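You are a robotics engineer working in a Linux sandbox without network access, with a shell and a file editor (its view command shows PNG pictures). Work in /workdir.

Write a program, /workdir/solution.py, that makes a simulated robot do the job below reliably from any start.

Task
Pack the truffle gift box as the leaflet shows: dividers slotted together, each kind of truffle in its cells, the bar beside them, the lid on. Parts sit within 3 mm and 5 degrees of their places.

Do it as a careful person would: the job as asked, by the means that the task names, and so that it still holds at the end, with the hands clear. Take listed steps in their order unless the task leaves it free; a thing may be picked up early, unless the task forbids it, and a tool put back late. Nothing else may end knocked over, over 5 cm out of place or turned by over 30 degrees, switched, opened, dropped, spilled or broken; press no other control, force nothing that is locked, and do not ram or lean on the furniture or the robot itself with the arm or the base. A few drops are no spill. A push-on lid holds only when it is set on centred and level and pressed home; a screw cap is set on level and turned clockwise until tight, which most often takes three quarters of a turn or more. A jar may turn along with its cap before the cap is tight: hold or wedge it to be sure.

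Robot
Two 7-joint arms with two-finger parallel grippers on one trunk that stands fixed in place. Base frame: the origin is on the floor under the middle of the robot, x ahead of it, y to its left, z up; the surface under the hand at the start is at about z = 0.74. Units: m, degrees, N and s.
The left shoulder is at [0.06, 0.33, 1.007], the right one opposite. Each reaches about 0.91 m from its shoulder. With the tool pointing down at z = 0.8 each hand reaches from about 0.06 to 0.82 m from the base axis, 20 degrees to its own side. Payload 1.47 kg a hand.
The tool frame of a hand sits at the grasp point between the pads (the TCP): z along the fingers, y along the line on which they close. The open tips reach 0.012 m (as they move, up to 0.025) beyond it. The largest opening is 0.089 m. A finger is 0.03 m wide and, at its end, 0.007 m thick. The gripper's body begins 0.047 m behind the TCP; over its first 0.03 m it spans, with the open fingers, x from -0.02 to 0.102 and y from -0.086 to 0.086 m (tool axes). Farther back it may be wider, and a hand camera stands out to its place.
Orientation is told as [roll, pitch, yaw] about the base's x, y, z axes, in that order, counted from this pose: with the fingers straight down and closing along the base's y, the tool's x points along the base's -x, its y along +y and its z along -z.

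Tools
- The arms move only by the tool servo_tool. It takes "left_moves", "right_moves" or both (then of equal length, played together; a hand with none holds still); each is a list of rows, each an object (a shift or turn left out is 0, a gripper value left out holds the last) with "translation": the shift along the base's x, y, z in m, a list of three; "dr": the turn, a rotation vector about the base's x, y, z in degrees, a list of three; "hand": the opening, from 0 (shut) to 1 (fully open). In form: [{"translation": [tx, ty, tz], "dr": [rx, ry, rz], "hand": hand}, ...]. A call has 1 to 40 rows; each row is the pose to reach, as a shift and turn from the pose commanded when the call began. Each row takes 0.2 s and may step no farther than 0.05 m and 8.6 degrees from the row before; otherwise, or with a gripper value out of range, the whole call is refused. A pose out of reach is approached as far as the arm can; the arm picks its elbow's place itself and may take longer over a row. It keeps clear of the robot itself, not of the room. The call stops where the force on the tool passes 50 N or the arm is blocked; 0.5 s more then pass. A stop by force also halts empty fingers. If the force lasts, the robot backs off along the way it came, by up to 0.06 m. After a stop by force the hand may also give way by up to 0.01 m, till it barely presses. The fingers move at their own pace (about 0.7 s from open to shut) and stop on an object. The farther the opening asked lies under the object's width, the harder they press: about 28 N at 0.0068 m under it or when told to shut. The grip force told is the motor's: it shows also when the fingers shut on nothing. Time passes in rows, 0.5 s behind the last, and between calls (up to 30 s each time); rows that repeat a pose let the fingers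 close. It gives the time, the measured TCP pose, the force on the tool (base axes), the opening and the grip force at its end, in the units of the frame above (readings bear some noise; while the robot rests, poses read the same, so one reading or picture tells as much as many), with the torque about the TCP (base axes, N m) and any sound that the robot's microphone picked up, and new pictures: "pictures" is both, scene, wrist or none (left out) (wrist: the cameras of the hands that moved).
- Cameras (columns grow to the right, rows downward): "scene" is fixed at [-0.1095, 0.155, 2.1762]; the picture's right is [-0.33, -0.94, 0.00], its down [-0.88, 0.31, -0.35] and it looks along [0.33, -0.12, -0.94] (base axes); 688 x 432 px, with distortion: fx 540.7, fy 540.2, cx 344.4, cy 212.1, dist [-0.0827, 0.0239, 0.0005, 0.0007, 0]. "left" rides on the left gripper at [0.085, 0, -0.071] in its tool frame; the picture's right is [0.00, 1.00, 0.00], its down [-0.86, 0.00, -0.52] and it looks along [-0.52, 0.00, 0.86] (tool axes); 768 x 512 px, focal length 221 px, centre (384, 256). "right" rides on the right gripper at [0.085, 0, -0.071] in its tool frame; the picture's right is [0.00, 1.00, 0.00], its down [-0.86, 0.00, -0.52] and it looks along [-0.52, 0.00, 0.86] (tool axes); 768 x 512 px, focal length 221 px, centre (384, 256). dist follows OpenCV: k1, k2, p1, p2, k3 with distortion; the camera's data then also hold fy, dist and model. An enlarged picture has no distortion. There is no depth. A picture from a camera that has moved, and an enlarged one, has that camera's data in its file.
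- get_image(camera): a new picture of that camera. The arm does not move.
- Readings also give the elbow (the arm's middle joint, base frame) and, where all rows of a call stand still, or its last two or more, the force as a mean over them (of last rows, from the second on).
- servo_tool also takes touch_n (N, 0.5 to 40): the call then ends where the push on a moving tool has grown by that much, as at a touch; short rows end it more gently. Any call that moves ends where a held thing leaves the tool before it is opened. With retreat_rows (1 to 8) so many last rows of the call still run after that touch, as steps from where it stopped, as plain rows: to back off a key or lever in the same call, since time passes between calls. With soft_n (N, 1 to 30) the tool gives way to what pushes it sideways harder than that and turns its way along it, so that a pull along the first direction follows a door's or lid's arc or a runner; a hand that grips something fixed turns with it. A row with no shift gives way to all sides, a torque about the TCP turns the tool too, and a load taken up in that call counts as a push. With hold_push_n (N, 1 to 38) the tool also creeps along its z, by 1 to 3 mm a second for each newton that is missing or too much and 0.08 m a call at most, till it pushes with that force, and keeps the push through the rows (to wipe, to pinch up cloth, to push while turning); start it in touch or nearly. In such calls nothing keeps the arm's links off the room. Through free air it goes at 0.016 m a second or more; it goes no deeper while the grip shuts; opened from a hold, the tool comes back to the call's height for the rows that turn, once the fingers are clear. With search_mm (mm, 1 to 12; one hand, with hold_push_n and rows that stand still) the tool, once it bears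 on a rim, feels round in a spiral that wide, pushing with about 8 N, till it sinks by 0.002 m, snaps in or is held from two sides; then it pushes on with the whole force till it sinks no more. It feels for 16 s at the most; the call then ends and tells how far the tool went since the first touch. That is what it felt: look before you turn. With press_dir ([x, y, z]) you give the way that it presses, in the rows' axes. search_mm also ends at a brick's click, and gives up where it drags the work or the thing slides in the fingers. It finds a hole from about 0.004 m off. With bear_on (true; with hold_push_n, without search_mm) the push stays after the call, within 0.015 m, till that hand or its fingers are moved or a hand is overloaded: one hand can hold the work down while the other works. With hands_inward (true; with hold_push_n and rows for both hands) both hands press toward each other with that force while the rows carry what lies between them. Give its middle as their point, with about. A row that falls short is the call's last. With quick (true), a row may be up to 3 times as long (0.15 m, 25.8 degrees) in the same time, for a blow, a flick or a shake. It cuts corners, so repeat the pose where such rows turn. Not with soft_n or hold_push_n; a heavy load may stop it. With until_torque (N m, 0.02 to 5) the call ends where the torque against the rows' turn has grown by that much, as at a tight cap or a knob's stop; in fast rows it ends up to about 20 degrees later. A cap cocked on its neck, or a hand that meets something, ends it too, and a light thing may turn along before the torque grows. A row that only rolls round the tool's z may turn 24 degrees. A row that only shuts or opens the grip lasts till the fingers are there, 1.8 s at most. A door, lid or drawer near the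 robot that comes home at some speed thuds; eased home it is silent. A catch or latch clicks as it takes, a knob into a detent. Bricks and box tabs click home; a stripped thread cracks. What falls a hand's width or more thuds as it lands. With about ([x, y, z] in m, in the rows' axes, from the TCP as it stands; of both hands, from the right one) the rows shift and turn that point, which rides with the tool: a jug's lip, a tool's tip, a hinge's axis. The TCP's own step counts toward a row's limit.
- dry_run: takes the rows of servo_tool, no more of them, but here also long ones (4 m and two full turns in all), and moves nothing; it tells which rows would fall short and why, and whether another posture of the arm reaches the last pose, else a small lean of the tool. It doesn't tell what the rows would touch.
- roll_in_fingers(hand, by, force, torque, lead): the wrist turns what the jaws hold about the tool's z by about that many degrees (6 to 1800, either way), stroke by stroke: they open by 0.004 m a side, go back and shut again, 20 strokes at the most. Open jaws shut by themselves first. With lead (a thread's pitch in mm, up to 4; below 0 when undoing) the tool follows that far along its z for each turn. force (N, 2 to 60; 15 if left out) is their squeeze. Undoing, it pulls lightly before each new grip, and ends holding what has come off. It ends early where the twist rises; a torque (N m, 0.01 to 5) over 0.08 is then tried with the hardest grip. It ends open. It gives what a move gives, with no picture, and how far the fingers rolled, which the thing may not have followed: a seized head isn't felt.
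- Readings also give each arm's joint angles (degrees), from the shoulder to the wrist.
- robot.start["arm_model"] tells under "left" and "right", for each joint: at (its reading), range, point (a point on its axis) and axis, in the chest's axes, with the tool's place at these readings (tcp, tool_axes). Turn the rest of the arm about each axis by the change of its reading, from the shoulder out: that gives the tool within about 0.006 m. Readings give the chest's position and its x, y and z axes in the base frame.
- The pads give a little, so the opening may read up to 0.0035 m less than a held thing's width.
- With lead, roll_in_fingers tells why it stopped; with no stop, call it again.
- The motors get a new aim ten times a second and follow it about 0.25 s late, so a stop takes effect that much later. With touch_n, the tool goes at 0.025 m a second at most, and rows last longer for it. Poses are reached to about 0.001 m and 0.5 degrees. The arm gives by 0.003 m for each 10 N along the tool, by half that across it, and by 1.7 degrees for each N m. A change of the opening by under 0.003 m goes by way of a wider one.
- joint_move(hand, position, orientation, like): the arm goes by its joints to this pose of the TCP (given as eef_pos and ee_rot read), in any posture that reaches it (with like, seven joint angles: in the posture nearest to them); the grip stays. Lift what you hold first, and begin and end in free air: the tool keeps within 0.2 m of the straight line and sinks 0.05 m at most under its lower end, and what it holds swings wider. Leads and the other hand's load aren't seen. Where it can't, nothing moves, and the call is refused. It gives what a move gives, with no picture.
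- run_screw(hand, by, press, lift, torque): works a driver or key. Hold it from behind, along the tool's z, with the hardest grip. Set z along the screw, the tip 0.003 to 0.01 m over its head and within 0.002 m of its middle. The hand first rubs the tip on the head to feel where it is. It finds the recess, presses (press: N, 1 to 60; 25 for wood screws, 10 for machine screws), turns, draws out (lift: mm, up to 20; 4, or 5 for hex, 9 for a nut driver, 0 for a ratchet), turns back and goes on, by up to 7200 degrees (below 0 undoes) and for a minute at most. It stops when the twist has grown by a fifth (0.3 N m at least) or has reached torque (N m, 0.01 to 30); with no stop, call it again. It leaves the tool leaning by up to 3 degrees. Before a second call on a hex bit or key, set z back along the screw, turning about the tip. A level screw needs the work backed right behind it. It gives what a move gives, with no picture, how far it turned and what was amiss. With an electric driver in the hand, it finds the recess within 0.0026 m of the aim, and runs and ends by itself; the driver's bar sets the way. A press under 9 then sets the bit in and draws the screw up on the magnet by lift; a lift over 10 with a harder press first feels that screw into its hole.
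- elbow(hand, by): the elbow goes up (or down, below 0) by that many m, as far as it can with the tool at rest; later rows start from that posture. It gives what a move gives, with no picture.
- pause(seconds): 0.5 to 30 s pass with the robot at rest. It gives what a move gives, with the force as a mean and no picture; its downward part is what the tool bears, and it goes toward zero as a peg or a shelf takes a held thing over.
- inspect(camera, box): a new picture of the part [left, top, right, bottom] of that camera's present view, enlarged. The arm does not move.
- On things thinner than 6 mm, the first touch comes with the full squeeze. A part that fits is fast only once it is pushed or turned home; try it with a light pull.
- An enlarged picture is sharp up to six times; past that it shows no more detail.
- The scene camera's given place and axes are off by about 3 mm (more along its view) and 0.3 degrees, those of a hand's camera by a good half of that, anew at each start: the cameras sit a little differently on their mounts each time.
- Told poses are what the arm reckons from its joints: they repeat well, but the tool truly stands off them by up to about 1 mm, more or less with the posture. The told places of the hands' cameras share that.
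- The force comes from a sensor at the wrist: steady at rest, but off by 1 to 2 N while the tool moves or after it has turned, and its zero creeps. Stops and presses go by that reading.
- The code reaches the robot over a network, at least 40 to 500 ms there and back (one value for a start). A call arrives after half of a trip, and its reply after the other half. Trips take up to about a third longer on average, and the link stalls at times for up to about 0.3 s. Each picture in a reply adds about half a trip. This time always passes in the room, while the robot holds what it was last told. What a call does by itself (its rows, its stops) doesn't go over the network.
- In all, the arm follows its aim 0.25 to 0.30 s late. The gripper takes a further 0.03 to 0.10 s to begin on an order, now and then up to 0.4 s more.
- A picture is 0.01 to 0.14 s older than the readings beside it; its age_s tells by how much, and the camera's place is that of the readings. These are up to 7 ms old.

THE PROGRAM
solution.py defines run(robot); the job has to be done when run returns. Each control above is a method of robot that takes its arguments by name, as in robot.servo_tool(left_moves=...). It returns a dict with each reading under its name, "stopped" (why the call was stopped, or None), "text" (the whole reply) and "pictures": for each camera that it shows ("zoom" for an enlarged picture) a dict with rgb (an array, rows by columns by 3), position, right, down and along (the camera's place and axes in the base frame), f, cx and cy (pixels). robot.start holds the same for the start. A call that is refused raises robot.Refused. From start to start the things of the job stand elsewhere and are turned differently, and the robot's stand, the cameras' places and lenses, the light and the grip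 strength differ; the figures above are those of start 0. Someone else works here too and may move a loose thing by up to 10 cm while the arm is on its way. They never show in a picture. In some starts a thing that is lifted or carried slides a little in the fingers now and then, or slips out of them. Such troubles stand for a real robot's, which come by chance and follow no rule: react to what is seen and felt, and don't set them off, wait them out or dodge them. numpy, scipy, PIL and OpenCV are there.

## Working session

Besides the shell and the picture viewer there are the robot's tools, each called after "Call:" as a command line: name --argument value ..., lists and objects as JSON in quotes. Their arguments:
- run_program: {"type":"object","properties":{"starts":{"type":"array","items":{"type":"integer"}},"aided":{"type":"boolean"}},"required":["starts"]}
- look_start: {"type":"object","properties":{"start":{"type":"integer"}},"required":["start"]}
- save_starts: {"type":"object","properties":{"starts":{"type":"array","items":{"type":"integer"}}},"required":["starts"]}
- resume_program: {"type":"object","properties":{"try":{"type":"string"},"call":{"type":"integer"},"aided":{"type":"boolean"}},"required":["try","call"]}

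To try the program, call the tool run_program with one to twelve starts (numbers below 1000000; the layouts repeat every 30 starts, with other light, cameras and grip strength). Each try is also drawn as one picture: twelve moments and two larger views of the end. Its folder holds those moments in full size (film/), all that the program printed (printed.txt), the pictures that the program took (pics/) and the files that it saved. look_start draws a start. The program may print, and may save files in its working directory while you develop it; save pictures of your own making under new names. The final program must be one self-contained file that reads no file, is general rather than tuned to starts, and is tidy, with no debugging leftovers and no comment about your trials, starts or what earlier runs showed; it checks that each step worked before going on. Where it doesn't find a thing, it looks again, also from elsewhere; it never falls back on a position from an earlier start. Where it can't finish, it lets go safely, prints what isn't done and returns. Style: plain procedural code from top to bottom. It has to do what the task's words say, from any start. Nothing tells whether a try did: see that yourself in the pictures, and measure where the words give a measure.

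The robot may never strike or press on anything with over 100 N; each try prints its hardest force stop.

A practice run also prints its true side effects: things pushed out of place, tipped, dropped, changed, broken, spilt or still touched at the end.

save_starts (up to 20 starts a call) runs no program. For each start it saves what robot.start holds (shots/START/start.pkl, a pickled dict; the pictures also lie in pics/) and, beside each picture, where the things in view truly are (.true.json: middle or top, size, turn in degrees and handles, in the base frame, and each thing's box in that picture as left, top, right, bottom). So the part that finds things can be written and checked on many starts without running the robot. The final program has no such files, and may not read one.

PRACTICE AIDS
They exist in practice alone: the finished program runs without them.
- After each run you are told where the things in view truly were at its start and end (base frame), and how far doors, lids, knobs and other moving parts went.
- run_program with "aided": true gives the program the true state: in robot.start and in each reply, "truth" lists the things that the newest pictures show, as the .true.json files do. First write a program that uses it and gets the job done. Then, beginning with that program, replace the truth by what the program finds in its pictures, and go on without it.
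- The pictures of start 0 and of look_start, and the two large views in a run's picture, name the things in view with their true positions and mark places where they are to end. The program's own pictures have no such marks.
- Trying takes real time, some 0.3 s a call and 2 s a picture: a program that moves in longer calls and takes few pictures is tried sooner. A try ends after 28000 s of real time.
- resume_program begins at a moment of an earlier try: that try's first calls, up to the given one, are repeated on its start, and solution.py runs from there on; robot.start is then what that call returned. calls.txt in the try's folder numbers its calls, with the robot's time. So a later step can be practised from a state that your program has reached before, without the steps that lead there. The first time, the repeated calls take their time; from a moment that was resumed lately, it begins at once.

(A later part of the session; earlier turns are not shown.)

```bash
cd /workdir && cat parts/25_routes.py parts/30_vision.py
```

```text
# ---------------------------------------------------------------- keeping clear of things

def surface_points(blocks):
    points = []
    for b in blocks:
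        sizes = np.subtract(b[1:6:2], b[0:6:2])
        counts = (sizes / max(0.006, 0.4 * sizes.min())).astype(int) + 2
        grid = np.indices(counts).reshape(3, -1).T / (counts - 1)
        points.append(b[0:6:2] + sizes * grid[(grid % 1 == 0).any(1)])
    return np.vstack(points)


def outline_of(hand, opening=None):
    """Points on the gripper, in the tool's frame."""
    return surface_points(gripper_blocks(width(hand) if opening is None else opening))


def laden_outline(hand, opening):
    """Points on the gripper, at the wider of its present opening and this one, and on what it holds."""
    points, held = outline_of(hand, max(width(hand), opening or 0)), state.held[hand]
    return np.vstack([points, apply(held.grip, surface_points(held.blocks))]) if held else points


def obstacles(hand, but=()):
    things = [item for item in state.things if all(item is not other for other in (state.held[hand], *but))]
    return things + [gripper(OTHER[hand])]


def clearance(frame, outline, things, floor=TABLE):
    """The least gap, up to 0.05 m, between an outline at this pose and the things or the floor."""
    points = apply(frame, outline)
    gap = min(0.05, points[:, 2].min() - floor)
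    for item in things:
        local, extent = apply(inv(item.frame), points), np.array(item.blocks)
        low, high = extent[:, 0:6:2], extent[:, 1:6:2]
        local = local[((local > low.min(0) - max(gap, 0)) & (local < high.max(0) + max(gap, 0))).all(1)]
        if len(local) and item.name == 'truffle':
            gap = min(gap, norm(local, axis=1).min() - CUP_RIM[0])
        elif len(local):
            beyond = np.maximum(low - local[:, None], local[:, None] - high)
            extra = 0.03 if item.name == 'hand' else 0
            gap = min(gap, (norm(np.maximum(beyond, 0), axis=2) + np.minimum(beyond.max(2), 0)).min() - extra)
    return gap


def routes(hand, start, goal):
    """Ways between two tool poses: straight, then higher and farther back toward the robot."""
    yield path(hand, start, goal, 0.035)
    for back, lift in itertools.product((0, 0.06, 0.13, 0.2, 0.3), (0, 0.03, 0.07, 0.15, 0.25)):
        corners = [start.copy(), goal.copy()]
        for corner in corners:
            corner[0, 3] = min(corner[0, 3], max(0.28, start[0, 3] - back, goal[0, 3] - back))
            corner[2, 3] = max(start[2, 3], goal[2, 3]) + lift
        if all(within_reach(hand, corner) for corner in corners):
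            stops = [start] + corners + [goal]
            yield [p for a, b in zip(stops, stops[1:]) for p in path(hand, a, b, 0.035)]


def follow_route(hand, goal, opening=None, then=()):
    """Goes to a pose by a clear way, high enough for things that were moved; False if there is none.

    The poses in `then` must be in reach from there.
    """
    start, things = state.aim[hand], obstacles(hand)
    outline, opening = laden_outline(hand, opening), None if state.held[hand] else opening
    ends = [(end, clearance(end, outline, things, TABLE + 0.045)) for end in (start, goal)]
    refusals = 0
    for margin, poses in itertools.product((0.025, 0.008), routes(hand, start, goal)):
        needed = [min(margin, *[gap + 0.25 * norm(p[:3, 3] - end[:3, 3]) for end, gap in ends]) - 0.004 for p in poses]
        if all(clearance(p, outline, things, TABLE + 0.045) > need for p, need in zip(poses, needed)):
            if can_follow(hand, poses + list(then)):
                return play(hand, poses, opening)
            refusals += 1
            if refusals == 3:
                break
    return False


def travel(hand, goal, opening=None, then=()):
    """Follows a route, after untwisting the upper arm at the parking place if it has wound up."""
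    if abs(reading(hand, 'joint angles')[2]) > 75 and follow_route(hand, PARKING[hand]):
        take_posture(hand, PARKING[hand])
    return follow_route(hand, goal, opening, then)


# ---------------------------------------------------------------- pictures

def make_view(hand, picture, hands):
    told = pose(np.column_stack([picture['right'], picture['down'], picture['along']]), picture['position'])
    return SimpleNamespace(hand=hand, rgb=np.asarray(picture['rgb'], np.float32), f=picture['f'], hands=hands,
                           centre=np.array([picture['cx'], picture['cy']]) - 0.5,
                           camera=told @ state.mount[hand], shares=None)


def project(view, points):
    seen = apply(inv(view.camera), points)
    return seen[..., :2] / np.maximum(seen[..., 2:], 1e-3) * view.f + view.centre


def rays(view, pixels):
    flat = (pixels - view.centre) / view.f
    return np.concatenate([flat, np.ones_like(flat[..., :1])], -1) @ view.camera[:3, :3].T


def sample(image, pixels):
    """The image's values at these pixels, zero outside it."""
    flat = np.clip(pixels, -9, 9999).astype(np.float32).reshape(-1, 2)
    padded = np.resize(flat, (len(flat) // 1000 + 1, 1000, 2))
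    values = cv2.remap(image, padded, None, cv2.INTER_LINEAR).reshape(-1, *image.shape[2:])
    return values[:len(flat)].reshape(*pixels.shape[:-1], *image.shape[2:])


def cast(things, origin, directions):
    """For each ray, the depth and the colour of the first cuboid that it meets."""
    depth = np.full(len(directions), np.inf)
    colour = np.full(len(directions), NEUTRAL)
    for item in things:
        start = apply(inv(item.frame), origin)
        along = (directions @ item.frame[:3, :3]).T
        rate = 1 / np.where(abs(along) < 1e-9, 1e-9, along)
        for b in item.blocks:
            low, high = (b[0:6:2] - start)[:, None] * rate, (b[1:6:2] - start)[:, None] * rate
            near, far = np.minimum(low, high).max(0), np.maximum(low, high).min(0)
            first = (near > 0.01) & (near < far) & (near < depth)
            depth[first], colour[first] = near[first], b[6]
    return depth, colour


def open_pixels(view, covers=()):
    """A mask of the pixels that neither a hand nor one of these things takes up."""
    height, width = view.rgb.shape[:2]
    pixels = np.dstack(np.meshgrid(np.arange(2, width, 4), np.arange(2, height, 4))).astype(float)
    depth, _ = cast(view.hands + list(covers), view.camera[:3, 3], rays(view, pixels.reshape(-1, 2)))
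    free = np.isinf(depth).reshape(pixels.shape[:2]).astype(np.float32)
    return cv2.resize(cv2.erode(free, np.ones((3, 3))), (width, height))


def tints(rgb):
    level = np.log(np.maximum(rgb, 0) + 8)
    return np.stack([level[..., 0] - level[..., 1], level[..., 2] - level[..., 1], level.mean(-1)], -1)


def white_of(views):
    """The tint of the bright, unclipped pixels: table, leaflet and wall."""
    rgb = np.vstack([view.rgb[::4, ::4].reshape(-1, 3) for view in views])
    every = tints(rgb)
    unclipped = every[rgb.max(1) < 250]
    bright = unclipped[unclipped[:, 2] > np.percentile(unclipped[:, 2], 60)]
    return np.float32([*np.median(bright[:, :2], 0), np.percentile(every[:, 2], 80)])


def shares(view):
    """For each colour, a picture of how likely each pixel is to show it."""
    if view.shares is None:
        found = tints(cv2.GaussianBlur(view.rgb, (0, 0), 0.8)) - state.white[view.hand]
        likely = np.array([np.exp(-0.5 * (((found - c[:3]) / c[3:]) ** 2).sum(-1)) for c in COLOURS])
        view.shares = likely / (likely.sum(0) + 0.003)
    return view.shares


# ---------------------------------------------------------------- rough search on a plan of the table

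PLAN_STEP = 0.003
PLAN = np.dstack(np.meshgrid(np.arange(0.15, 1.0, PLAN_STEP), np.arange(-0.65, 0.85, PLAN_STEP), indexing='ij'))


def marks(weight, height, blocks):
    """Areas of a thing that show one colour (or do not, with a weight below zero) at a height in mm."""
    return SimpleNamespace(weight=weight, height=height / 1000, blocks=blocks, colour=blocks[0][6])


def leaflet_marks(weight, up, across, half_width, colour):
    lean = np.radians(LEAFLET_LEAN)
    behind = up * np.sin(lean)
    return marks(weight, up * np.cos(lean),
                 [block((behind - 7, behind + 7), (y - half_width, y + half_width), 0, colour) for y in across])


LEAFLET_MARKS = ([leaflet_marks(-1, up, (-153, -51, 51, 153), 28, NEUTRAL) for up in (129, 216)]
                 + [leaflet_marks(1, up, (-205, -102, 0, 102, 205), 5, NEUTRAL) for up in (129, 216)]
                 + [leaflet_marks(1, 46, (-175, -79), 3, PURPLE), leaflet_marks(0.5, 216, (153,), 25, PURPLE),
                    leaflet_marks(1, 46, (-192, -50, 90), 8, NEUTRAL)])
BOX_MARKS = [marks(-1, 10, [block(110, 68, 0, NEUTRAL)]), marks(1, 10, [block((94, 111), 58, 0, ORANGE)]),
             marks(1, 22, ring((113, 71), (117, 75), 0, GOLD)),
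             marks(1, 10, ring((128, 86), (140, 98), 0, NEUTRAL))]
LID_MARKS = [marks(2, 36, ring((107, 67), (120, 78), 0, PURPLE)), marks(-1, 30, [block(90, 50, 0, PURPLE)]),
             marks(1, 39, [block(5, 75, 0, GOLD)]), marks(-1, 20, ring((132, 90), (145, 103), 0, PURPLE))]
BAR_MARKS = [marks(1, 22, [block(58, 8, 0, ORANGE)]), marks(-1, 15, ring((65, 16), (80, 30), 0, ORANGE))]


def rack_marks(indices):
    ends = [[b[0], b[1], b[2] - 0.002, b[3] + 0.002, 0, 0, GOLD] for b in rack_blocks(indices)[1:]]
    outside = [[s * 0.064, s * b[1], *b[2:]] for b in ends for s in (-1, 1)]
    return [marks(1, 10, [block(58, 92, 0, GOLD)]), marks(1, 15, outside or RACK_PLATE),
            marks(-1, 10, [block(60, (100 * s, 115 * s), 0, GOLD) for s in (-1, 1)]
                  + [block((80 * s, 100 * s), (-90, 20), 0, GOLD) for s in (-1, 1)])]


def plan_of(views, masks, images, height):
    """The mean of the views' images over the plan's grid at one height; zero where none sees it."""
    points = np.dstack([PLAN, np.full(PLAN.shape[:2], TABLE + height)])
    total, count = 0, 1e-3
    for view, mask, image in zip(views, masks, images):
        both = sample(np.dstack([image * mask, mask]), project(view, points))
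        total, count = total + both[..., 0], count + both[..., 1]
    return total / count


def search(views, pattern, yaws, covers=()):
    """The level pose on the table where the marks agree best with the views, and a score up to 1."""
    masks = [open_pixels(view, covers) for view in views]
    plans = [plan_of(views, masks, [2 * shares(view)[m.colour] - 1 for view in views], m.height) for m in pattern]
    reach = int(max(np.hypot(*np.abs(b[:4]).reshape(2, 2).max(1)) for m in pattern for b in m.blocks) / PLAN_STEP) + 1
    offsets = np.dstack(np.mgrid[-reach:reach + 1, -reach:reach + 1]) * PLAN_STEP
    best = (-np.inf, None)
    for yaw in yaws:
        x, y = np.moveaxis(offsets @ turn('z', yaw)[:2, :2], -1, 0)
        total = 0
        for m, plan in zip(pattern, plans):
            kernel = sum((x >= min(b[:2])) & (x <= max(b[:2])) & (y >= b[2]) & (y <= b[3]) for b in m.blocks)
            total = total + m.weight * cv2.filter2D(plan, -1, kernel / kernel.sum(), borderType=cv2.BORDER_CONSTANT)
        score = total.max() / sum(abs(m.weight) for m in pattern)
        if score > best[0]:
            best = (score, shift(*PLAN[np.unravel_index(total.argmax(), total.shape)], TABLE) @ turn('z', yaw))
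    return best
```

```bash
cd /workdir && cat parts/32_edges.py parts/34_truffles.py parts/40_looking.py
```

```text
# ---------------------------------------------------------------- exact poses from edges

# How far a pose may be off: three shifts in mm and three turns in degrees.
SPREAD = np.array([0.001] * 3 + [np.radians(1)] * 3)
ON_TABLE = SPREAD * [10, 10, 1, 0.25, 0.25, 5]
WOBBLE = SPREAD * [0.4, 0.4, 0.4, 0.05, 0.05, 0.05]
ROUGH_MOUNT = SPREAD * [2.5, 2.5, 2.5, 0.3, 0.3, 0.3]


def edge_points(blocks):
    """Points along the edges of the cuboids, and the way each edge runs."""
    points, ways = [], []
    for b, axis in itertools.product(blocks, range(3)):
        ranges = [b[0:2], b[2:4], b[4:6]]
        low, high = ranges[axis]
        if b[6] != HIDDEN and high - low > 0.0025:
            count = max(3, int((high - low) / 0.003))
            ranges[axis] = low + (high - low) * (np.arange(count) + 1) / (count + 1)
            points += itertools.product(*ranges)
            ways += [np.eye(3)[axis]] * 4 * count
    return np.array(points), np.array(ways)


def visible_edges(view, item, others, reach):
    """The edge points that should show between two colours, with a step across and along each in pixels."""
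    points, ways = edge_points(item.blocks)
    pixels = project(view, apply(item.frame, points))
    along = unit(project(view, apply(item.frame, points + 1e-4 * ways)) - pixels)
    depth = apply(inv(view.camera) @ item.frame, points)[:, 2]
    inside = (depth > 0.03) & (pixels > 8).all(1) & (pixels < np.subtract(view.rgb.shape[1::-1], 8)).all(1)
    points, pixels, along, depth = points[inside], pixels[inside], along[inside], depth[inside]
    across = along @ [[0, 1], [-1, 0]] * np.maximum(1, reach / 8 * view.f / depth)[:, None]
    probes = pixels[:, None] + np.array([-2.7, -0.1, 0.1, 2.7])[:, None] * across[:, None]
    hit, colour = cast([item] + others + view.hands, view.camera[:3, 3], rays(view, probes.reshape(-1, 2)))
    hit, colour = hit.reshape(-1, 4), colour.reshape(-1, 4)
    shows = ((abs(hit[:, 1:3].min(1) - depth) < 0.002) & (colour != HIDDEN).all(1) & (colour[:, 1] != colour[:, 2])
             & (colour[:, 0] == colour[:, 1]) & (colour[:, 2] == colour[:, 3]))
    contrast = COLOURS[colour[shows, 2], :2] - COLOURS[colour[shows, 1], :2]
    return points[shows], pixels[shows], across[shows], along[shows], depth[shows], contrast


def find_edges(view, item, others, reach):
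    """Edge points of the thing, the planes through the camera in which they are seen, and how many were due."""
    points, pixels, across, along, depth, contrast = visible_edges(view, item, others, reach)
    if not len(points):
        return points, points, 0
    steps = np.arange(-22, 23) / 2
    line = pixels[:, None] + steps[:, None] * across[:, None]
    profile = np.mean([sample(view.rgb, line + k * along[:, None]) for k in range(-2, 3)], 0)
    window = [profile[:, 6 + k:len(steps) - 6 + k] for k in range(-6, 7)]
    before, after = np.mean(window[:3], 0), np.mean(window[-3:], 0)
    mismatch = norm((tints(after) - tints(before))[..., :2] - contrast[:, None], axis=2) / norm(contrast, axis=1)[:, None]
    change = unit(after - before)
    strength = ((window[8] - window[4]) * change).sum(2) * np.clip(1.5 * (0.85 - mismatch), 0, 1)
    metres = steps[6:-6] * (norm(across, axis=1) * depth / view.f)[:, None]
    best = np.arange(len(points)), (strength * np.exp(-0.5 * (metres / reach) ** 2)).argmax(1)
    rise = np.array([((w - before) * change).sum(2)[best] for w in window[2:11]])
    fine = 2 - 0.5 * (rise[1:] + rise[:-1]).sum(0) / 2 / (norm(after - before, axis=2)[best] + 1e-6)
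    good = (strength[best] > 3) & (abs(fine) < 1)
    seen = pixels + (steps[6:-6][best[1]] + fine)[:, None] * across
    planes = unit(np.cross(rays(view, seen), rays(view, seen + along))) @ view.camera[:3, :3]
    return points[good], planes[good], len(points)


def fit(views, item, spread=ON_TABLE, reach=0.008, mount_spread=0 * SPREAD):
    """Moves the thing, and a little the cameras, until its edges lie on those in the pictures.

    The first camera stays as told, so the pose is exact for the arm as it stood then.
    Returns the share of the edges that agree.
    """
    if spread is ON_TABLE:
        item.frame = shift(*item.frame[:2, 3], TABLE) @ turn('z', heading(item.frame[:3, 0]))
    others = [other for other in state.things if other is not item]
    spreads = np.concatenate([spread, mount_spread, 0 * WOBBLE] + [WOBBLE] * (len(views) - 1)) + 1e-8
    if mount_spread.any():
        spreads[12:18] = WOBBLE
    total = np.zeros(len(spreads))
    while True:
        edges = [find_edges(view, item, others, reach) for view in views]
        for _ in range(5):
            normal, pull, agreeing = np.diag(spreads ** -2.0), total / spreads ** 2, 0
            for i, (view, (points, planes, _)) in enumerate(zip(views, edges)):
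                relative = inv(view.camera) @ item.frame
                seen, facing = apply(relative, points), planes @ relative[:3, :3]
                error = (seen * planes).sum(1)
                slope = np.zeros((len(points), len(spreads)))
                slope[:, :6] = np.hstack([facing, np.cross(points, facing)])
                slope[:, 6:12] = slope[:, 12 + 6 * i:18 + 6 * i] = -np.hstack([planes, np.cross(seen, planes)])
                noise = np.hypot(0.0002, 0.7 * seen[:, 2] / view.f)
                weight = 1 / (1 + (error / np.maximum(reach / 3, 0.6 * noise)) ** 2) / noise ** 2 / (1 + len(points) / 60)
                normal, pull = normal + slope.T @ (weight[:, None] * slope), pull + slope.T @ (weight * error)
                agreeing += (abs(error) < 0.0003 + noise).sum()
            step = -np.linalg.solve(normal, pull)
            total += step
            item.frame = item.frame @ twist(step[:6])
            for i, view in enumerate(views):
                view.camera = view.camera @ twist(step[6:12] + step[12 + 6 * i:18 + 6 * i])
        reach /= 2
        if reach < 0.0004:
            state.mount[views[0].hand] = state.mount[views[0].hand] @ twist(total[6:12])
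            return agreeing / max(20, sum(due for _, _, due in edges))


# ---------------------------------------------------------------- truffles in pictures

def truffle_skin():
    """Points on a truffle, their normals scaled by the area they stand for, and whether they are paper."""
    count = 320
    angle = np.arange(count) * np.pi * (3 - 5 ** 0.5)
    level = (np.arange(count) + 0.5) / count
    outward = np.column_stack([np.cos(angle), np.sin(angle), 0 * angle])
    height = CUP_RIM[1] + level * (BALL - CUP_RIM[1])
    ball = outward * np.sqrt(BALL ** 2 - height ** 2)[:, None] + height[:, None] * UP
    radius, height = (np.array(CUP_FOOT) + level[:, None] * np.subtract(CUP_RIM, CUP_FOOT)).T
    side = outward * radius[:, None] + height[:, None] * UP
    foot = outward * CUP_FOOT[0] * np.sqrt(level)[:, None] + CUP_FOOT[1] * UP
    rim = outward * (BALL + level * (CUP_RIM[0] - BALL))[:, None] + CUP_RIM[1] * UP
    points = np.vstack([ball, side[::2], foot[::5], rim[::8]])
    normals = np.vstack([ball / BALL * 6.1, unit(outward - 0.27 * UP)[::2] * 8.2,
                         [-8.3 * UP] * len(foot[::5]), [3.0 * UP] * len(rim[::8])])
    return points, normals, np.arange(len(points)) >= count


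SKIN, SKIN_NORMALS, PAPER = truffle_skin()


def truffle_spots(views, covers):
    """Places on the white table or in the box that look like a truffle, as (score, place, kind)."""
    masks = [open_pixels(view, covers) for view in views]
    plans = {c: plan_of(views, masks, [shares(view)[c] for view in views], 0.022) for c in (CUP, *KINDS)}
    white = plan_of(views, masks, [tints(view.rgb)[..., 2] > state.white[view.hand][2] - 0.35 for view in views], 0)
    in_box = (abs((PLAN - state.box.frame[:2, 3]) @ state.box.frame[:2, :2]) < [0.12, 0.078]).all(2)
    plans[CUP][in_box] *= 0.6
    white[in_box] = 1
    radius = np.hypot(*np.mgrid[-16:17, -16:17]) * PLAN_STEP

    def mean_over(plan, inner, outer):
        kernel = (radius >= inner) & (radius < outer)
        return cv2.filter2D(plan, -1, kernel / kernel.sum(), borderType=cv2.BORDER_CONSTANT)

    standout = {c: mean_over(plan, 0, 0.015) - mean_over(plan, 0.022, 0.03) for c, plan in plans.items()}
    score = sum(standout.values()) * np.minimum(1, mean_over(white, 0.025, 0.048) / 0.55) ** 2
    spots = []
    while score.max() > 0.25 and len(spots) < 30:
        cell = np.unravel_index(score.argmax(), score.shape)
        spots.append((score[cell], np.append(PLAN[cell], TABLE + 0.02), max(KINDS, key=lambda k: standout[k][cell])))
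        score[norm(PLAN - PLAN[cell], axis=2) < 0.03] = 0
    return spots


def skin_in_view(view, frames, distance):
    """For each pose, where the skin's points lie in the picture and what share of the outline each covers."""
    turns = frames[:, :3, :3].transpose(0, 2, 1)
    points = SKIN @ turns + frames[:, None, :3, 3]
    area = (unit(view.camera[:3, 3] - points) * (SKIN_NORMALS @ turns)).sum(2)
    nearness = distance / norm(frames[:, :3, 3] - view.camera[:3, 3], axis=1)
    return project(view, points), np.maximum(0, area) * nearness[:, None] ** 2 / 900


def fit_truffle(views, guess, spread, covers=()):
    """A score up to 1, and the pose and kind of truffle that best explain the colours near the guess.

    The spread tells how far it may be off: across and in height in metres, and in tilt in radians.
    """
    votes, distances = [], [norm(guess - view.camera[:3, 3]) for view in views]
    for view, distance in zip(views, distances):
        white_in_box = shares(view)[NEUTRAL] * (1 - open_pixels(view, [state.box]))
        ball, paper = shares(view)[COCOA:].sum(0) + white_in_box, shares(view)[CUP]
        vote = np.dstack([2 * ball + paper - 1, 2 * paper + ball - 1]) * open_pixels(view, covers)[..., None]
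        votes.append(cv2.GaussianBlur(np.float32(vote), (0, 0), max(1, 0.0005 * view.f / distance)))
    chance = np.random.default_rng(0)
    expected, spread = np.append(guess, UP), np.repeat(spread, [2, 1, 3])
    mean, scatter = expected, np.diag(spread ** 2)
    for count in [900] + [150] * 15:
        trials = chance.multivariate_normal(mean, scatter, count)
        trials[:, 3:] = unit(trials[:, 3:])
        frames = np.tile(np.eye(4), (count, 1, 1))
        frames[:, :3, :3], frames[:, :3, 3] = Rotation.from_rotvec(lean_to(trials[:, 3:])).as_matrix(), trials[:, :3]
        scores = -0.002 * (((trials - expected) / spread) ** 2).sum(1)
        for view, vote, distance in zip(views, votes, distances):
            pixels, area = skin_in_view(view, frames, distance)
            found = sample(vote, pixels)
            scores = scores + (area * np.where(PAPER, found[..., 1], found[..., 0])).sum(1) / len(views)
        elite = trials[np.argsort(-scores)[:25]]
        mean, scatter = elite.mean(0), 0.2 * scatter + np.cov(elite.T)
    frame = twist(np.append(mean[:3], lean_to(unit(mean[3:]))))
    seen = [(view, *skin_in_view(view, frame[None], 1)) for view in views]
    weights = {kind: sum((sample(shares(view)[kind], pixels) * area * ~PAPER).sum() for view, pixels, area in seen)
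               for kind in KINDS}
    return scores.max(), frame, max(weights, key=weights.get)


# ---------------------------------------------------------------- looking

CUBE = corners_of([block(1000, 1000, 1000, HIDDEN)])
WIDE_SIDES = ([-0.08, 0.08, 0.33], [-0.08, -0.08, 0.33])
PARKING = {'left': tool_at((0.38, 0.47, 1.12), 270), 'right': tool_at((0.38, -0.42, 1.12), 270)}
SURVEY = {'left': [tool_at((0.55, 0.45, 1.15), 270), tool_at((0.52, 0.22, 1.15), 270)],
          'right': [tool_at((0.46, -0.22, 1.15), 340), tool_at((0.62, -0.22, 1.15), 340),
                    tool_at((0.52, 0.02, 1.15), 0)]}


def take_view(hand, window):
    picture = state.robot.inspect(camera=hand, box=[int(edge) for edge in window])['pictures']['zoom']
    return make_view(hand, picture, [gripper(h) for h in HANDS])


def snap(hand, points):
    """A picture enlarged to these points."""
    lens = state.lens[hand]
    size = np.array(lens.rgb.shape[1::-1])
    pixels = np.clip(project(lens, apply(inv(tool(hand)), points)), 0, size)
    low, high = pixels.min(0) - 6, pixels.max(0) + 6
    half = np.array([3, 2]) * int(np.clip(((high - low) / [6, 4]).max() + 1, 22, size[0] // 6))
    middle = np.clip((low + high) // 2, half, size - half)
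    return take_view(hand, [*(middle - half), *(middle + half)])


def extent_of(item, margin=0.0):
    corners = corners_of(item.blocks)
    return apply(item.frame, np.where(CUBE < 0, corners.min(0) - margin, corners.max(0) + margin))


def share_in_sight(hand, frame, points, things):
    """The share of the points that this hand's camera would see, clear of its fingers, from a tool pose."""
    eye = (frame @ state.lens[hand].camera)[:3, 3]
    x, y, z = ((points - eye) @ frame[:3, :3]).T
    depth, _ = cast(things, eye, points - eye)
    return np.mean((x < 0.28 * z) & (x > -0.68 * z) & (abs(y) < 1.1 * z) & (depth > 0.9))


def look_from(hand, points, offset, opening=None, avoid=()):
    """Brings the camera to about this offset from the points, and takes a picture of them."""
    middle, things, outline = points.mean(0), obstacles(hand), laden_outline(hand, opening)
    tall = [item for item in things if item.name in ('leaflet', 'hand')]
    mount = state.lens[hand].camera[:3, 3]
    homeward = unit((SHOULDER[hand] + [0.25, 0, 0] - middle) * [1, 1, 0]) + 0.5 * UP
    options = []
    yaws = yaw_and_lean(state.aim[hand])[0] + np.arange(0, 360, 15)
    for back, pitch, yaw in itertools.product((0, 0.04, 0.08, 0.14, 0.2), (0, 15, 30, -15), yaws):
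        frame = tool_at(middle + offset + back * homeward, yaw, -pitch) @ shift(*-mount)
        if within_reach(hand, frame):
            cost = effort(hand, state.aim[hand], frame) + 2 * abs(pitch) + 1500 * back
            options.append((cost + 2500 * (1 - share_in_sight(hand, frame, points, tall)), frame))
    tried = 0
    for _, frame in sorted(options, key=lambda option: option[0]):
        if tried < 6 and clearance(frame, outline, things + list(avoid), TABLE + 0.045) > 0.02:
            tried += 1
            if travel(hand, frame, opening):
                return snap(hand, points)
    raise Stuck(f'the {hand} hand finds no place to look from')


def park(hand):
    state.watching = None if state.watching == hand else state.watching
    if difference(state.aim[hand], PARKING[hand])[0] > 0.01 and not travel(hand, PARKING[hand]):
        raise Stuck(f'the {hand} hand finds no way back')


def survey():
    """Pictures of the whole table from both hands."""
    views = []
    for hand in HANDS:
        park(OTHER[hand])
        for frame in SURVEY[hand]:
            if travel(hand, frame):
                views.append(take_view(hand, [192, 20, 576, 276]))
    return views


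def look_again(item, hand):
    """Seeks a thing that is not where it was: first near there, then on the whole table."""
    around = item.frame[:3, 3] + CUBE * [0.15, 0.15, 0]
    covers = [other for other in state.things if other.name == 'leaflet' or other in state.held.values()]
    for attempt in range(2):
        views = survey() if attempt else [look_from(hand, around, offset) for offset in WIDE_SIDES]
        score, frame = search(views, item.marks, range(0, 360, 4), covers)
        if score > 0.6:
            item.frame = frame
            if fit(views, item) > 0.4:
                return
    raise Stuck(f'the {item.name} is nowhere to be seen')


def locate(item, hand):
    """Measures a thing on the table from two sides."""
    for _ in range(3):
        before = item.frame
        views = [look_from(hand, extent_of(item, 0.01), offset) for offset in ([-0.07, -0.05, 0.24], [-0.03, 0.06, 0.22])]
        if fit(views, item) > 0.6:
            return
        item.frame = before
        look_again(item, hand)
    raise Stuck(f'the {item.name} cannot be measured')
```

```bash
cd /workdir && cat parts/45_handling.py parts/50_job.py parts/52_dividers.py
```

```text
# ---------------------------------------------------------------- picking and placing

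def backed(frame, distance):
    return frame @ shift(z=-distance)


def raised(frame, height):
    return shift(z=height) @ frame


def lower(hand, goal, force, beyond=0.0):
    """Goes to the goal, or a little beyond, unless it touches first; returns how far it stayed short."""
    way = unit(goal[:3, 3] - state.aim[hand][:3, 3])
    move(hand, shift(*beyond * way) @ goal, step=0.004, touch_n=force)
    return float((goal[:3, 3] - tool(hand)[:3, 3]) @ way)


def take_hold(hand, item):
    item.grip = inv(tool(hand)) @ item.frame
    state.held[hand] = item


def let_go(hand, opening):
    state.held[hand] = None
    set_fingers(hand, opening)


def approach(hand, base, grips, opening, height, floor=TABLE):
    """Brings the hand over the best of these (cost, tool pose on a thing) that is free; returns it, or None."""
    outline, things, options = outline_of(hand, opening), obstacles(hand, but=[base]), []
    ranked = [(cost + effort(hand, state.aim[hand], base.frame @ grip), grip) for cost, grip in grips
              if all(within_reach(hand, backed(base.frame @ grip, back)) for back in (0, height))]
    for cost, grip in sorted(ranked, key=lambda option: option[0]):
        if sum(total < cost for total, _ in options) >= 12:
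            break
        gaps = (clearance(backed(base.frame @ grip, back), outline, things, floor) for back in (0, 0.012, height))
        gaps = list(itertools.takewhile(lambda gap: gap > 0.0005, gaps))
        if len(gaps) == 3:
            options.append((cost + 40000 * max(0, 0.005 - min(gaps)), grip))
    for _, grip in sorted(options, key=lambda option: option[0])[:12]:
        if travel(hand, backed(base.frame @ grip, height), opening, then=[base.frame @ grip]):
            return grip
    return None


def still_there(hand, item):
    """A last look from over the grip; True if the thing has hardly moved."""
    before = item.frame
    if fit([snap(hand, extent_of(item, 0.01))], item, reach=0.004) < 0.55:
        item.frame = before
        locate(item, hand)
        return False
    distance, angle = difference(before, item.frame)
    return distance < 0.005 and angle < 3


def pick(hand, base, grips, opening, thickness):
    """Shuts the fingers on a thing by one of these (cost, grip); returns the grip."""
    for _ in range(5):
        grip = approach(hand, base, grips, opening, 0.035)
        if grip is None:
            raise Stuck(f'the {hand} hand cannot get at the {base.name}')
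        if still_there(hand, base):
            goal = base.frame @ grip
            move(hand, backed(goal, 0.02))
            if lower(hand, goal, 5) < 0.002 and thickness[0] < set_fingers(hand, 0) < thickness[1]:
                return grip
            set_fingers(hand, opening)
            move(hand, backed(goal, 0.035))
    raise Stuck(f'the {hand} hand gets no hold on the {base.name}')


def seat_for(hand, seats, grip):
    """Of these seats in the box, the one that this grip can serve with the least turning, or None."""
    things = [item for item in state.things if item.name in ('leaflet', 'wall')]
    outline, usable = outline_of(hand), []
    for seat in seats:
        goal = state.box.frame @ seat @ grip
        if all(within_reach(hand, raised(goal, z)) for z in (0, 0.05)) and clearance(goal, outline, things, 0) > 0.005:
            usable.append((effort(hand, state.aim[hand], goal), seat))
    return min(usable, key=lambda option: option[0])[1] if usable else None


def watch_box(hand):
    """Sets the idle hand's camera where it sees the box from the side, out of the working hand's way."""
    offset = np.array([-0.16, 0.24 if hand == 'left' else -0.24, 0.19])
    points = apply(state.box.frame, corners_of([block(123, 81, (0, 60), HIDDEN)]))
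    look_from(hand, points, offset, 0.004, [thing('room', state.box.frame, [block(185, 140, (0, 400), HIDDEN)])])
    state.watching = hand


def box_views(hand, points):
    """Pictures from the working and the watching hand, with the box measured in them; None if it has moved."""
    hands = [hand] + [state.watching] * (state.watching == OTHER[hand])
    views, before = [snap(h, points) for h in hands], state.box.frame
    if fit(views, state.box) > 0.55:
        return views
    state.box.frame = before
    look_again(state.box, hands[-1])
    if len(hands) > 1:
        watch_box(hands[-1])
    return None


def line_up(hand, item, seats, hover, spread):
    """Carries the held thing to just over a seat in the box and measures both there; returns the seat."""
    for _ in range(6):
        seat = seat_for(hand, seats, inv(item.grip))
        if seat is None or not travel(hand, state.box.frame @ seat @ hover @ inv(item.grip)):
            raise Stuck(f'there is no way to the box with the {item.name}')
        views = box_views(hand, np.vstack([extent_of(state.box), extent_of(item, 0.01)]))
        if views and fit(views, item, spread) > 0.5:
            fit(views[:1], item, spread * [1, 1, 0, 0, 0, 1], reach=0.004)
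            take_hold(hand, item)
            distance, angle = difference(item.frame, state.box.frame @ seat @ hover)
            if distance < 0.005 and angle < 2:
                return seat
    raise Stuck(f'the {item.name} cannot be lined up with the box')


def offset_in_box(hand, item, seat, spread):
    """How a thing that was let go stands against its seat, or None if it is not seen there."""
    views = box_views(hand, extent_of(state.box)) or box_views(hand, extent_of(state.box))
    item.frame = state.box.frame @ seat
    if views and fit(views, item, spread) > 0.5:
        return inv(state.box.frame @ seat) @ item.frame
    return None


def is_home(offset):
    return offset is not None and norm(offset[:3, 3]) < 0.0025 and difference(offset, np.eye(4))[1] < 4


def join_box(item, seat, blocks):
    state.things.remove(item)
    state.box.blocks += moved_blocks(seat, blocks)


# ---------------------------------------------------------------- getting ready

CALIBRATION_POSES = ((300, 0.05, 0.27), (210, -0.05, 0.3), (120, 0.06, 0.24), (40, -0.04, 0.3), (90, -0.08, 0.2))


def begin(robot):
    state.robot, state.reply, state.things = robot, robot.start, []
    state.aim = {hand: tool(hand) for hand in HANDS}
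    state.held, state.watching = dict.fromkeys(HANDS), None
    state.packed, state.flat_spots, state.false_spots = [], [], []
    state.mount = {hand: np.eye(4) for hand in HANDS}
    state.lens = {hand: make_view(hand, robot.start['pictures'][hand], []) for hand in HANDS}
    for hand in HANDS:
        state.lens[hand].camera = inv(tool(hand)) @ state.lens[hand].camera


def find_things():
    for hand in HANDS:
        move(hand, shift(z=1.15 - state.aim[hand][2, 3]) @ state.aim[hand], step=0.04, opening=0.01)
    for hand in HANDS:
        take_posture(hand, PARKING[hand])
    views = survey()
    state.white = {hand: white_of([view for view in views if view.hand == hand]) for hand in HANDS}
    _, foot = search(views, LEAFLET_MARKS, [0])
    state.things = [thing('leaflet', foot @ turn('y', LEAFLET_LEAN), LEAFLET), thing('wall', foot, WALL)]
    for name, blocks, pattern in (('box', BOX, BOX_MARKS), ('rack', rack_blocks(range(6)), rack_marks(range(6))),
                                  ('lid', LID, LID_MARKS), ('bar', BAR, BAR_MARKS)):
        score, frame = search(views, pattern, range(0, 360, 4), state.things)
        item = thing(name, frame, blocks, marks=pattern)
        state.things.append(item)
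        setattr(state, name, item)
    seek_truffles(views)


def calibrate(hand):
    """Finds how the camera sits on this hand, from pictures of the box with the hand turned all ways."""
    park(OTHER[hand])
    for _ in range(3):
        before, views = state.box.frame, []
        state.mount[hand] = np.eye(4)
        for wrist, aside, height in CALIBRATION_POSES:
            middle = before[:3, 3]
            frame = tool_at(middle + height * UP, bearing(hand, middle) + wrist) @ shift(-0.06, aside, 0.071)
            frame[0, 3] = min(frame[0, 3], state.things[0].frame[0, 3] - 0.06)
            if within_reach(hand, frame) and clearance(frame, outline_of(hand), obstacles(hand)) > 0.02:
                views += [snap(hand, extent_of(state.box, 0.01))] if travel(hand, frame) else []
        if len(views) >= 3 and fit(views, state.box, mount_spread=ROUGH_MOUNT) > 0.7:
            return
        state.box.frame, state.mount[hand] = before, np.eye(4)
        look_again(state.box, hand)
    raise Stuck(f'the {hand} camera cannot be calibrated on the box')


# ---------------------------------------------------------------- dividers

DIVIDER_OPENING = 0.013
HELD_DIVIDER = SPREAD * [3, 0.4, 2, 0.7, 3, 0.4]
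NUDGES = ((0, 0), (0, 0), (0.0008, 0), (-0.0008, 0), (0, 0.0012), (0, -0.0012), (0.0016, 0), (-0.0016, 0))


def divider_seats(index):
    """Where a divider belongs in the box; a short one fits either way round."""
    if index < 4:
        return [shift(SHORT_PLACES[index], 0, FLOOR) @ turn('z', yaw) for yaw in (90, -90)]
    return [shift(LONG_MIDDLE, LONG_PLACES[index - 4], FLOOR)]


def edge_grip(along, top, depth, yaw, roll=0):
    """A grip on the top edge of a flat thing; a rolled hand turns the thing square as it shuts."""
    return shift(along, 0, top - depth / 2) @ turn('x', roll) @ tool_at((0, 0, tip_depth(0.01) - depth / 2), yaw)


def divider_grip(index, yaw, roll=0):
    """A grip between two crossings, with the camera over the nearer end."""
    along = 0 if index < 4 else COLUMNS[1 if yaw == 0 else 2] - LONG_MIDDLE
    return edge_grip(along, DIVIDER_HEIGHT, 0.01, yaw, roll)


def pick_divider(hand, index):
    rack, slot = state.rack, rack_slot(index)
    square = {yaw: divider_grip(index, yaw) for yaw in (0, 180)}
    grips = [(100 * abs(roll), slot @ divider_grip(index, yaw, roll))
             for yaw in square if seat_for(hand, divider_seats(index), square[yaw]) is not None
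             for roll in range(-24, 25, 2)]
    grip = pick(hand, rack, grips, DIVIDER_OPENING, (0.001, 0.005))
    yaw = min(square, key=lambda yaw: difference(slot @ square[yaw], grip)[1])
    divider = thing('divider', tool(hand) @ inv(square[yaw]), SHORT if index < 4 else LONG)
    state.things.append(divider)
    take_hold(hand, divider)
    rack.blocks, rack.marks = rack_blocks(range(index + 1, 6)), rack_marks(range(index + 1, 6))
    move(hand, backed(state.aim[hand], 0.03), step=0.006)
    return divider


def insert_divider(hand, index, divider):
    hover = shift(-0.016 * np.sign(divider.grip[0, 0]), 0.014, 0.036)
    for nudge in NUDGES:
        seat = line_up(hand, divider, divider_seats(index), hover, HELD_DIVIDER)
        goal = state.box.frame @ seat @ shift(*nudge) @ inv(divider.grip)
        play(hand, path(hand, state.aim[hand], raised(goal, 0.03), 0.006) + [raised(goal, 0.026)] * 2)
        if lower(hand, goal, 3) < 0.0203 and lower(hand, raised(goal, -0.004), 8) < 0.006:
            let_go(hand, DIVIDER_OPENING)
            move(hand, raised(goal, 0.04))
            offset = offset_in_box(hand, divider, seat, SPREAD * [0.3, 1, 2, 2, 3, 1])
            if not is_home(offset):
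                raise Stuck('a divider is not home')
            join_box(divider, seat, divider.blocks)
            return
        move(hand, raised(goal, 0.036), step=0.006)
    raise Stuck('a divider does not go in')


def fit_dividers(hand, indices):
    if state.watching is None:
        park(OTHER[hand])
        locate(state.rack, hand)
        watch_box(OTHER[hand])
    for index in indices:
        for _ in range(4):
            try:
                insert_divider(hand, index, pick_divider(hand, index))
                break
            except Dropped as dropped:
                divider = dropped.args[0]
                set_fingers(hand, DIVIDER_OPENING)
                move(hand, raised(state.aim[hand], 0.03))
                views = [look_from(hand, divider.frame[:3, 3] + CUBE * [0.12, 0.12, 0] - 0.04 * UP, side) for side in WIDE_SIDES]
                divider.frame = state.rack.frame @ rack_slot(index)
                score = fit(views, divider, SPREAD * [3, 1, 1, 2, 2, 1], reach=0.004)
                state.things.remove(divider)
                if score < 0.5 or difference(divider.frame, state.rack.frame @ rack_slot(index))[0] > 0.003:
                    raise Stuck('a divider fell')
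                state.rack.blocks, state.rack.marks = rack_blocks(range(index, 6)), rack_marks(range(index, 6))
```

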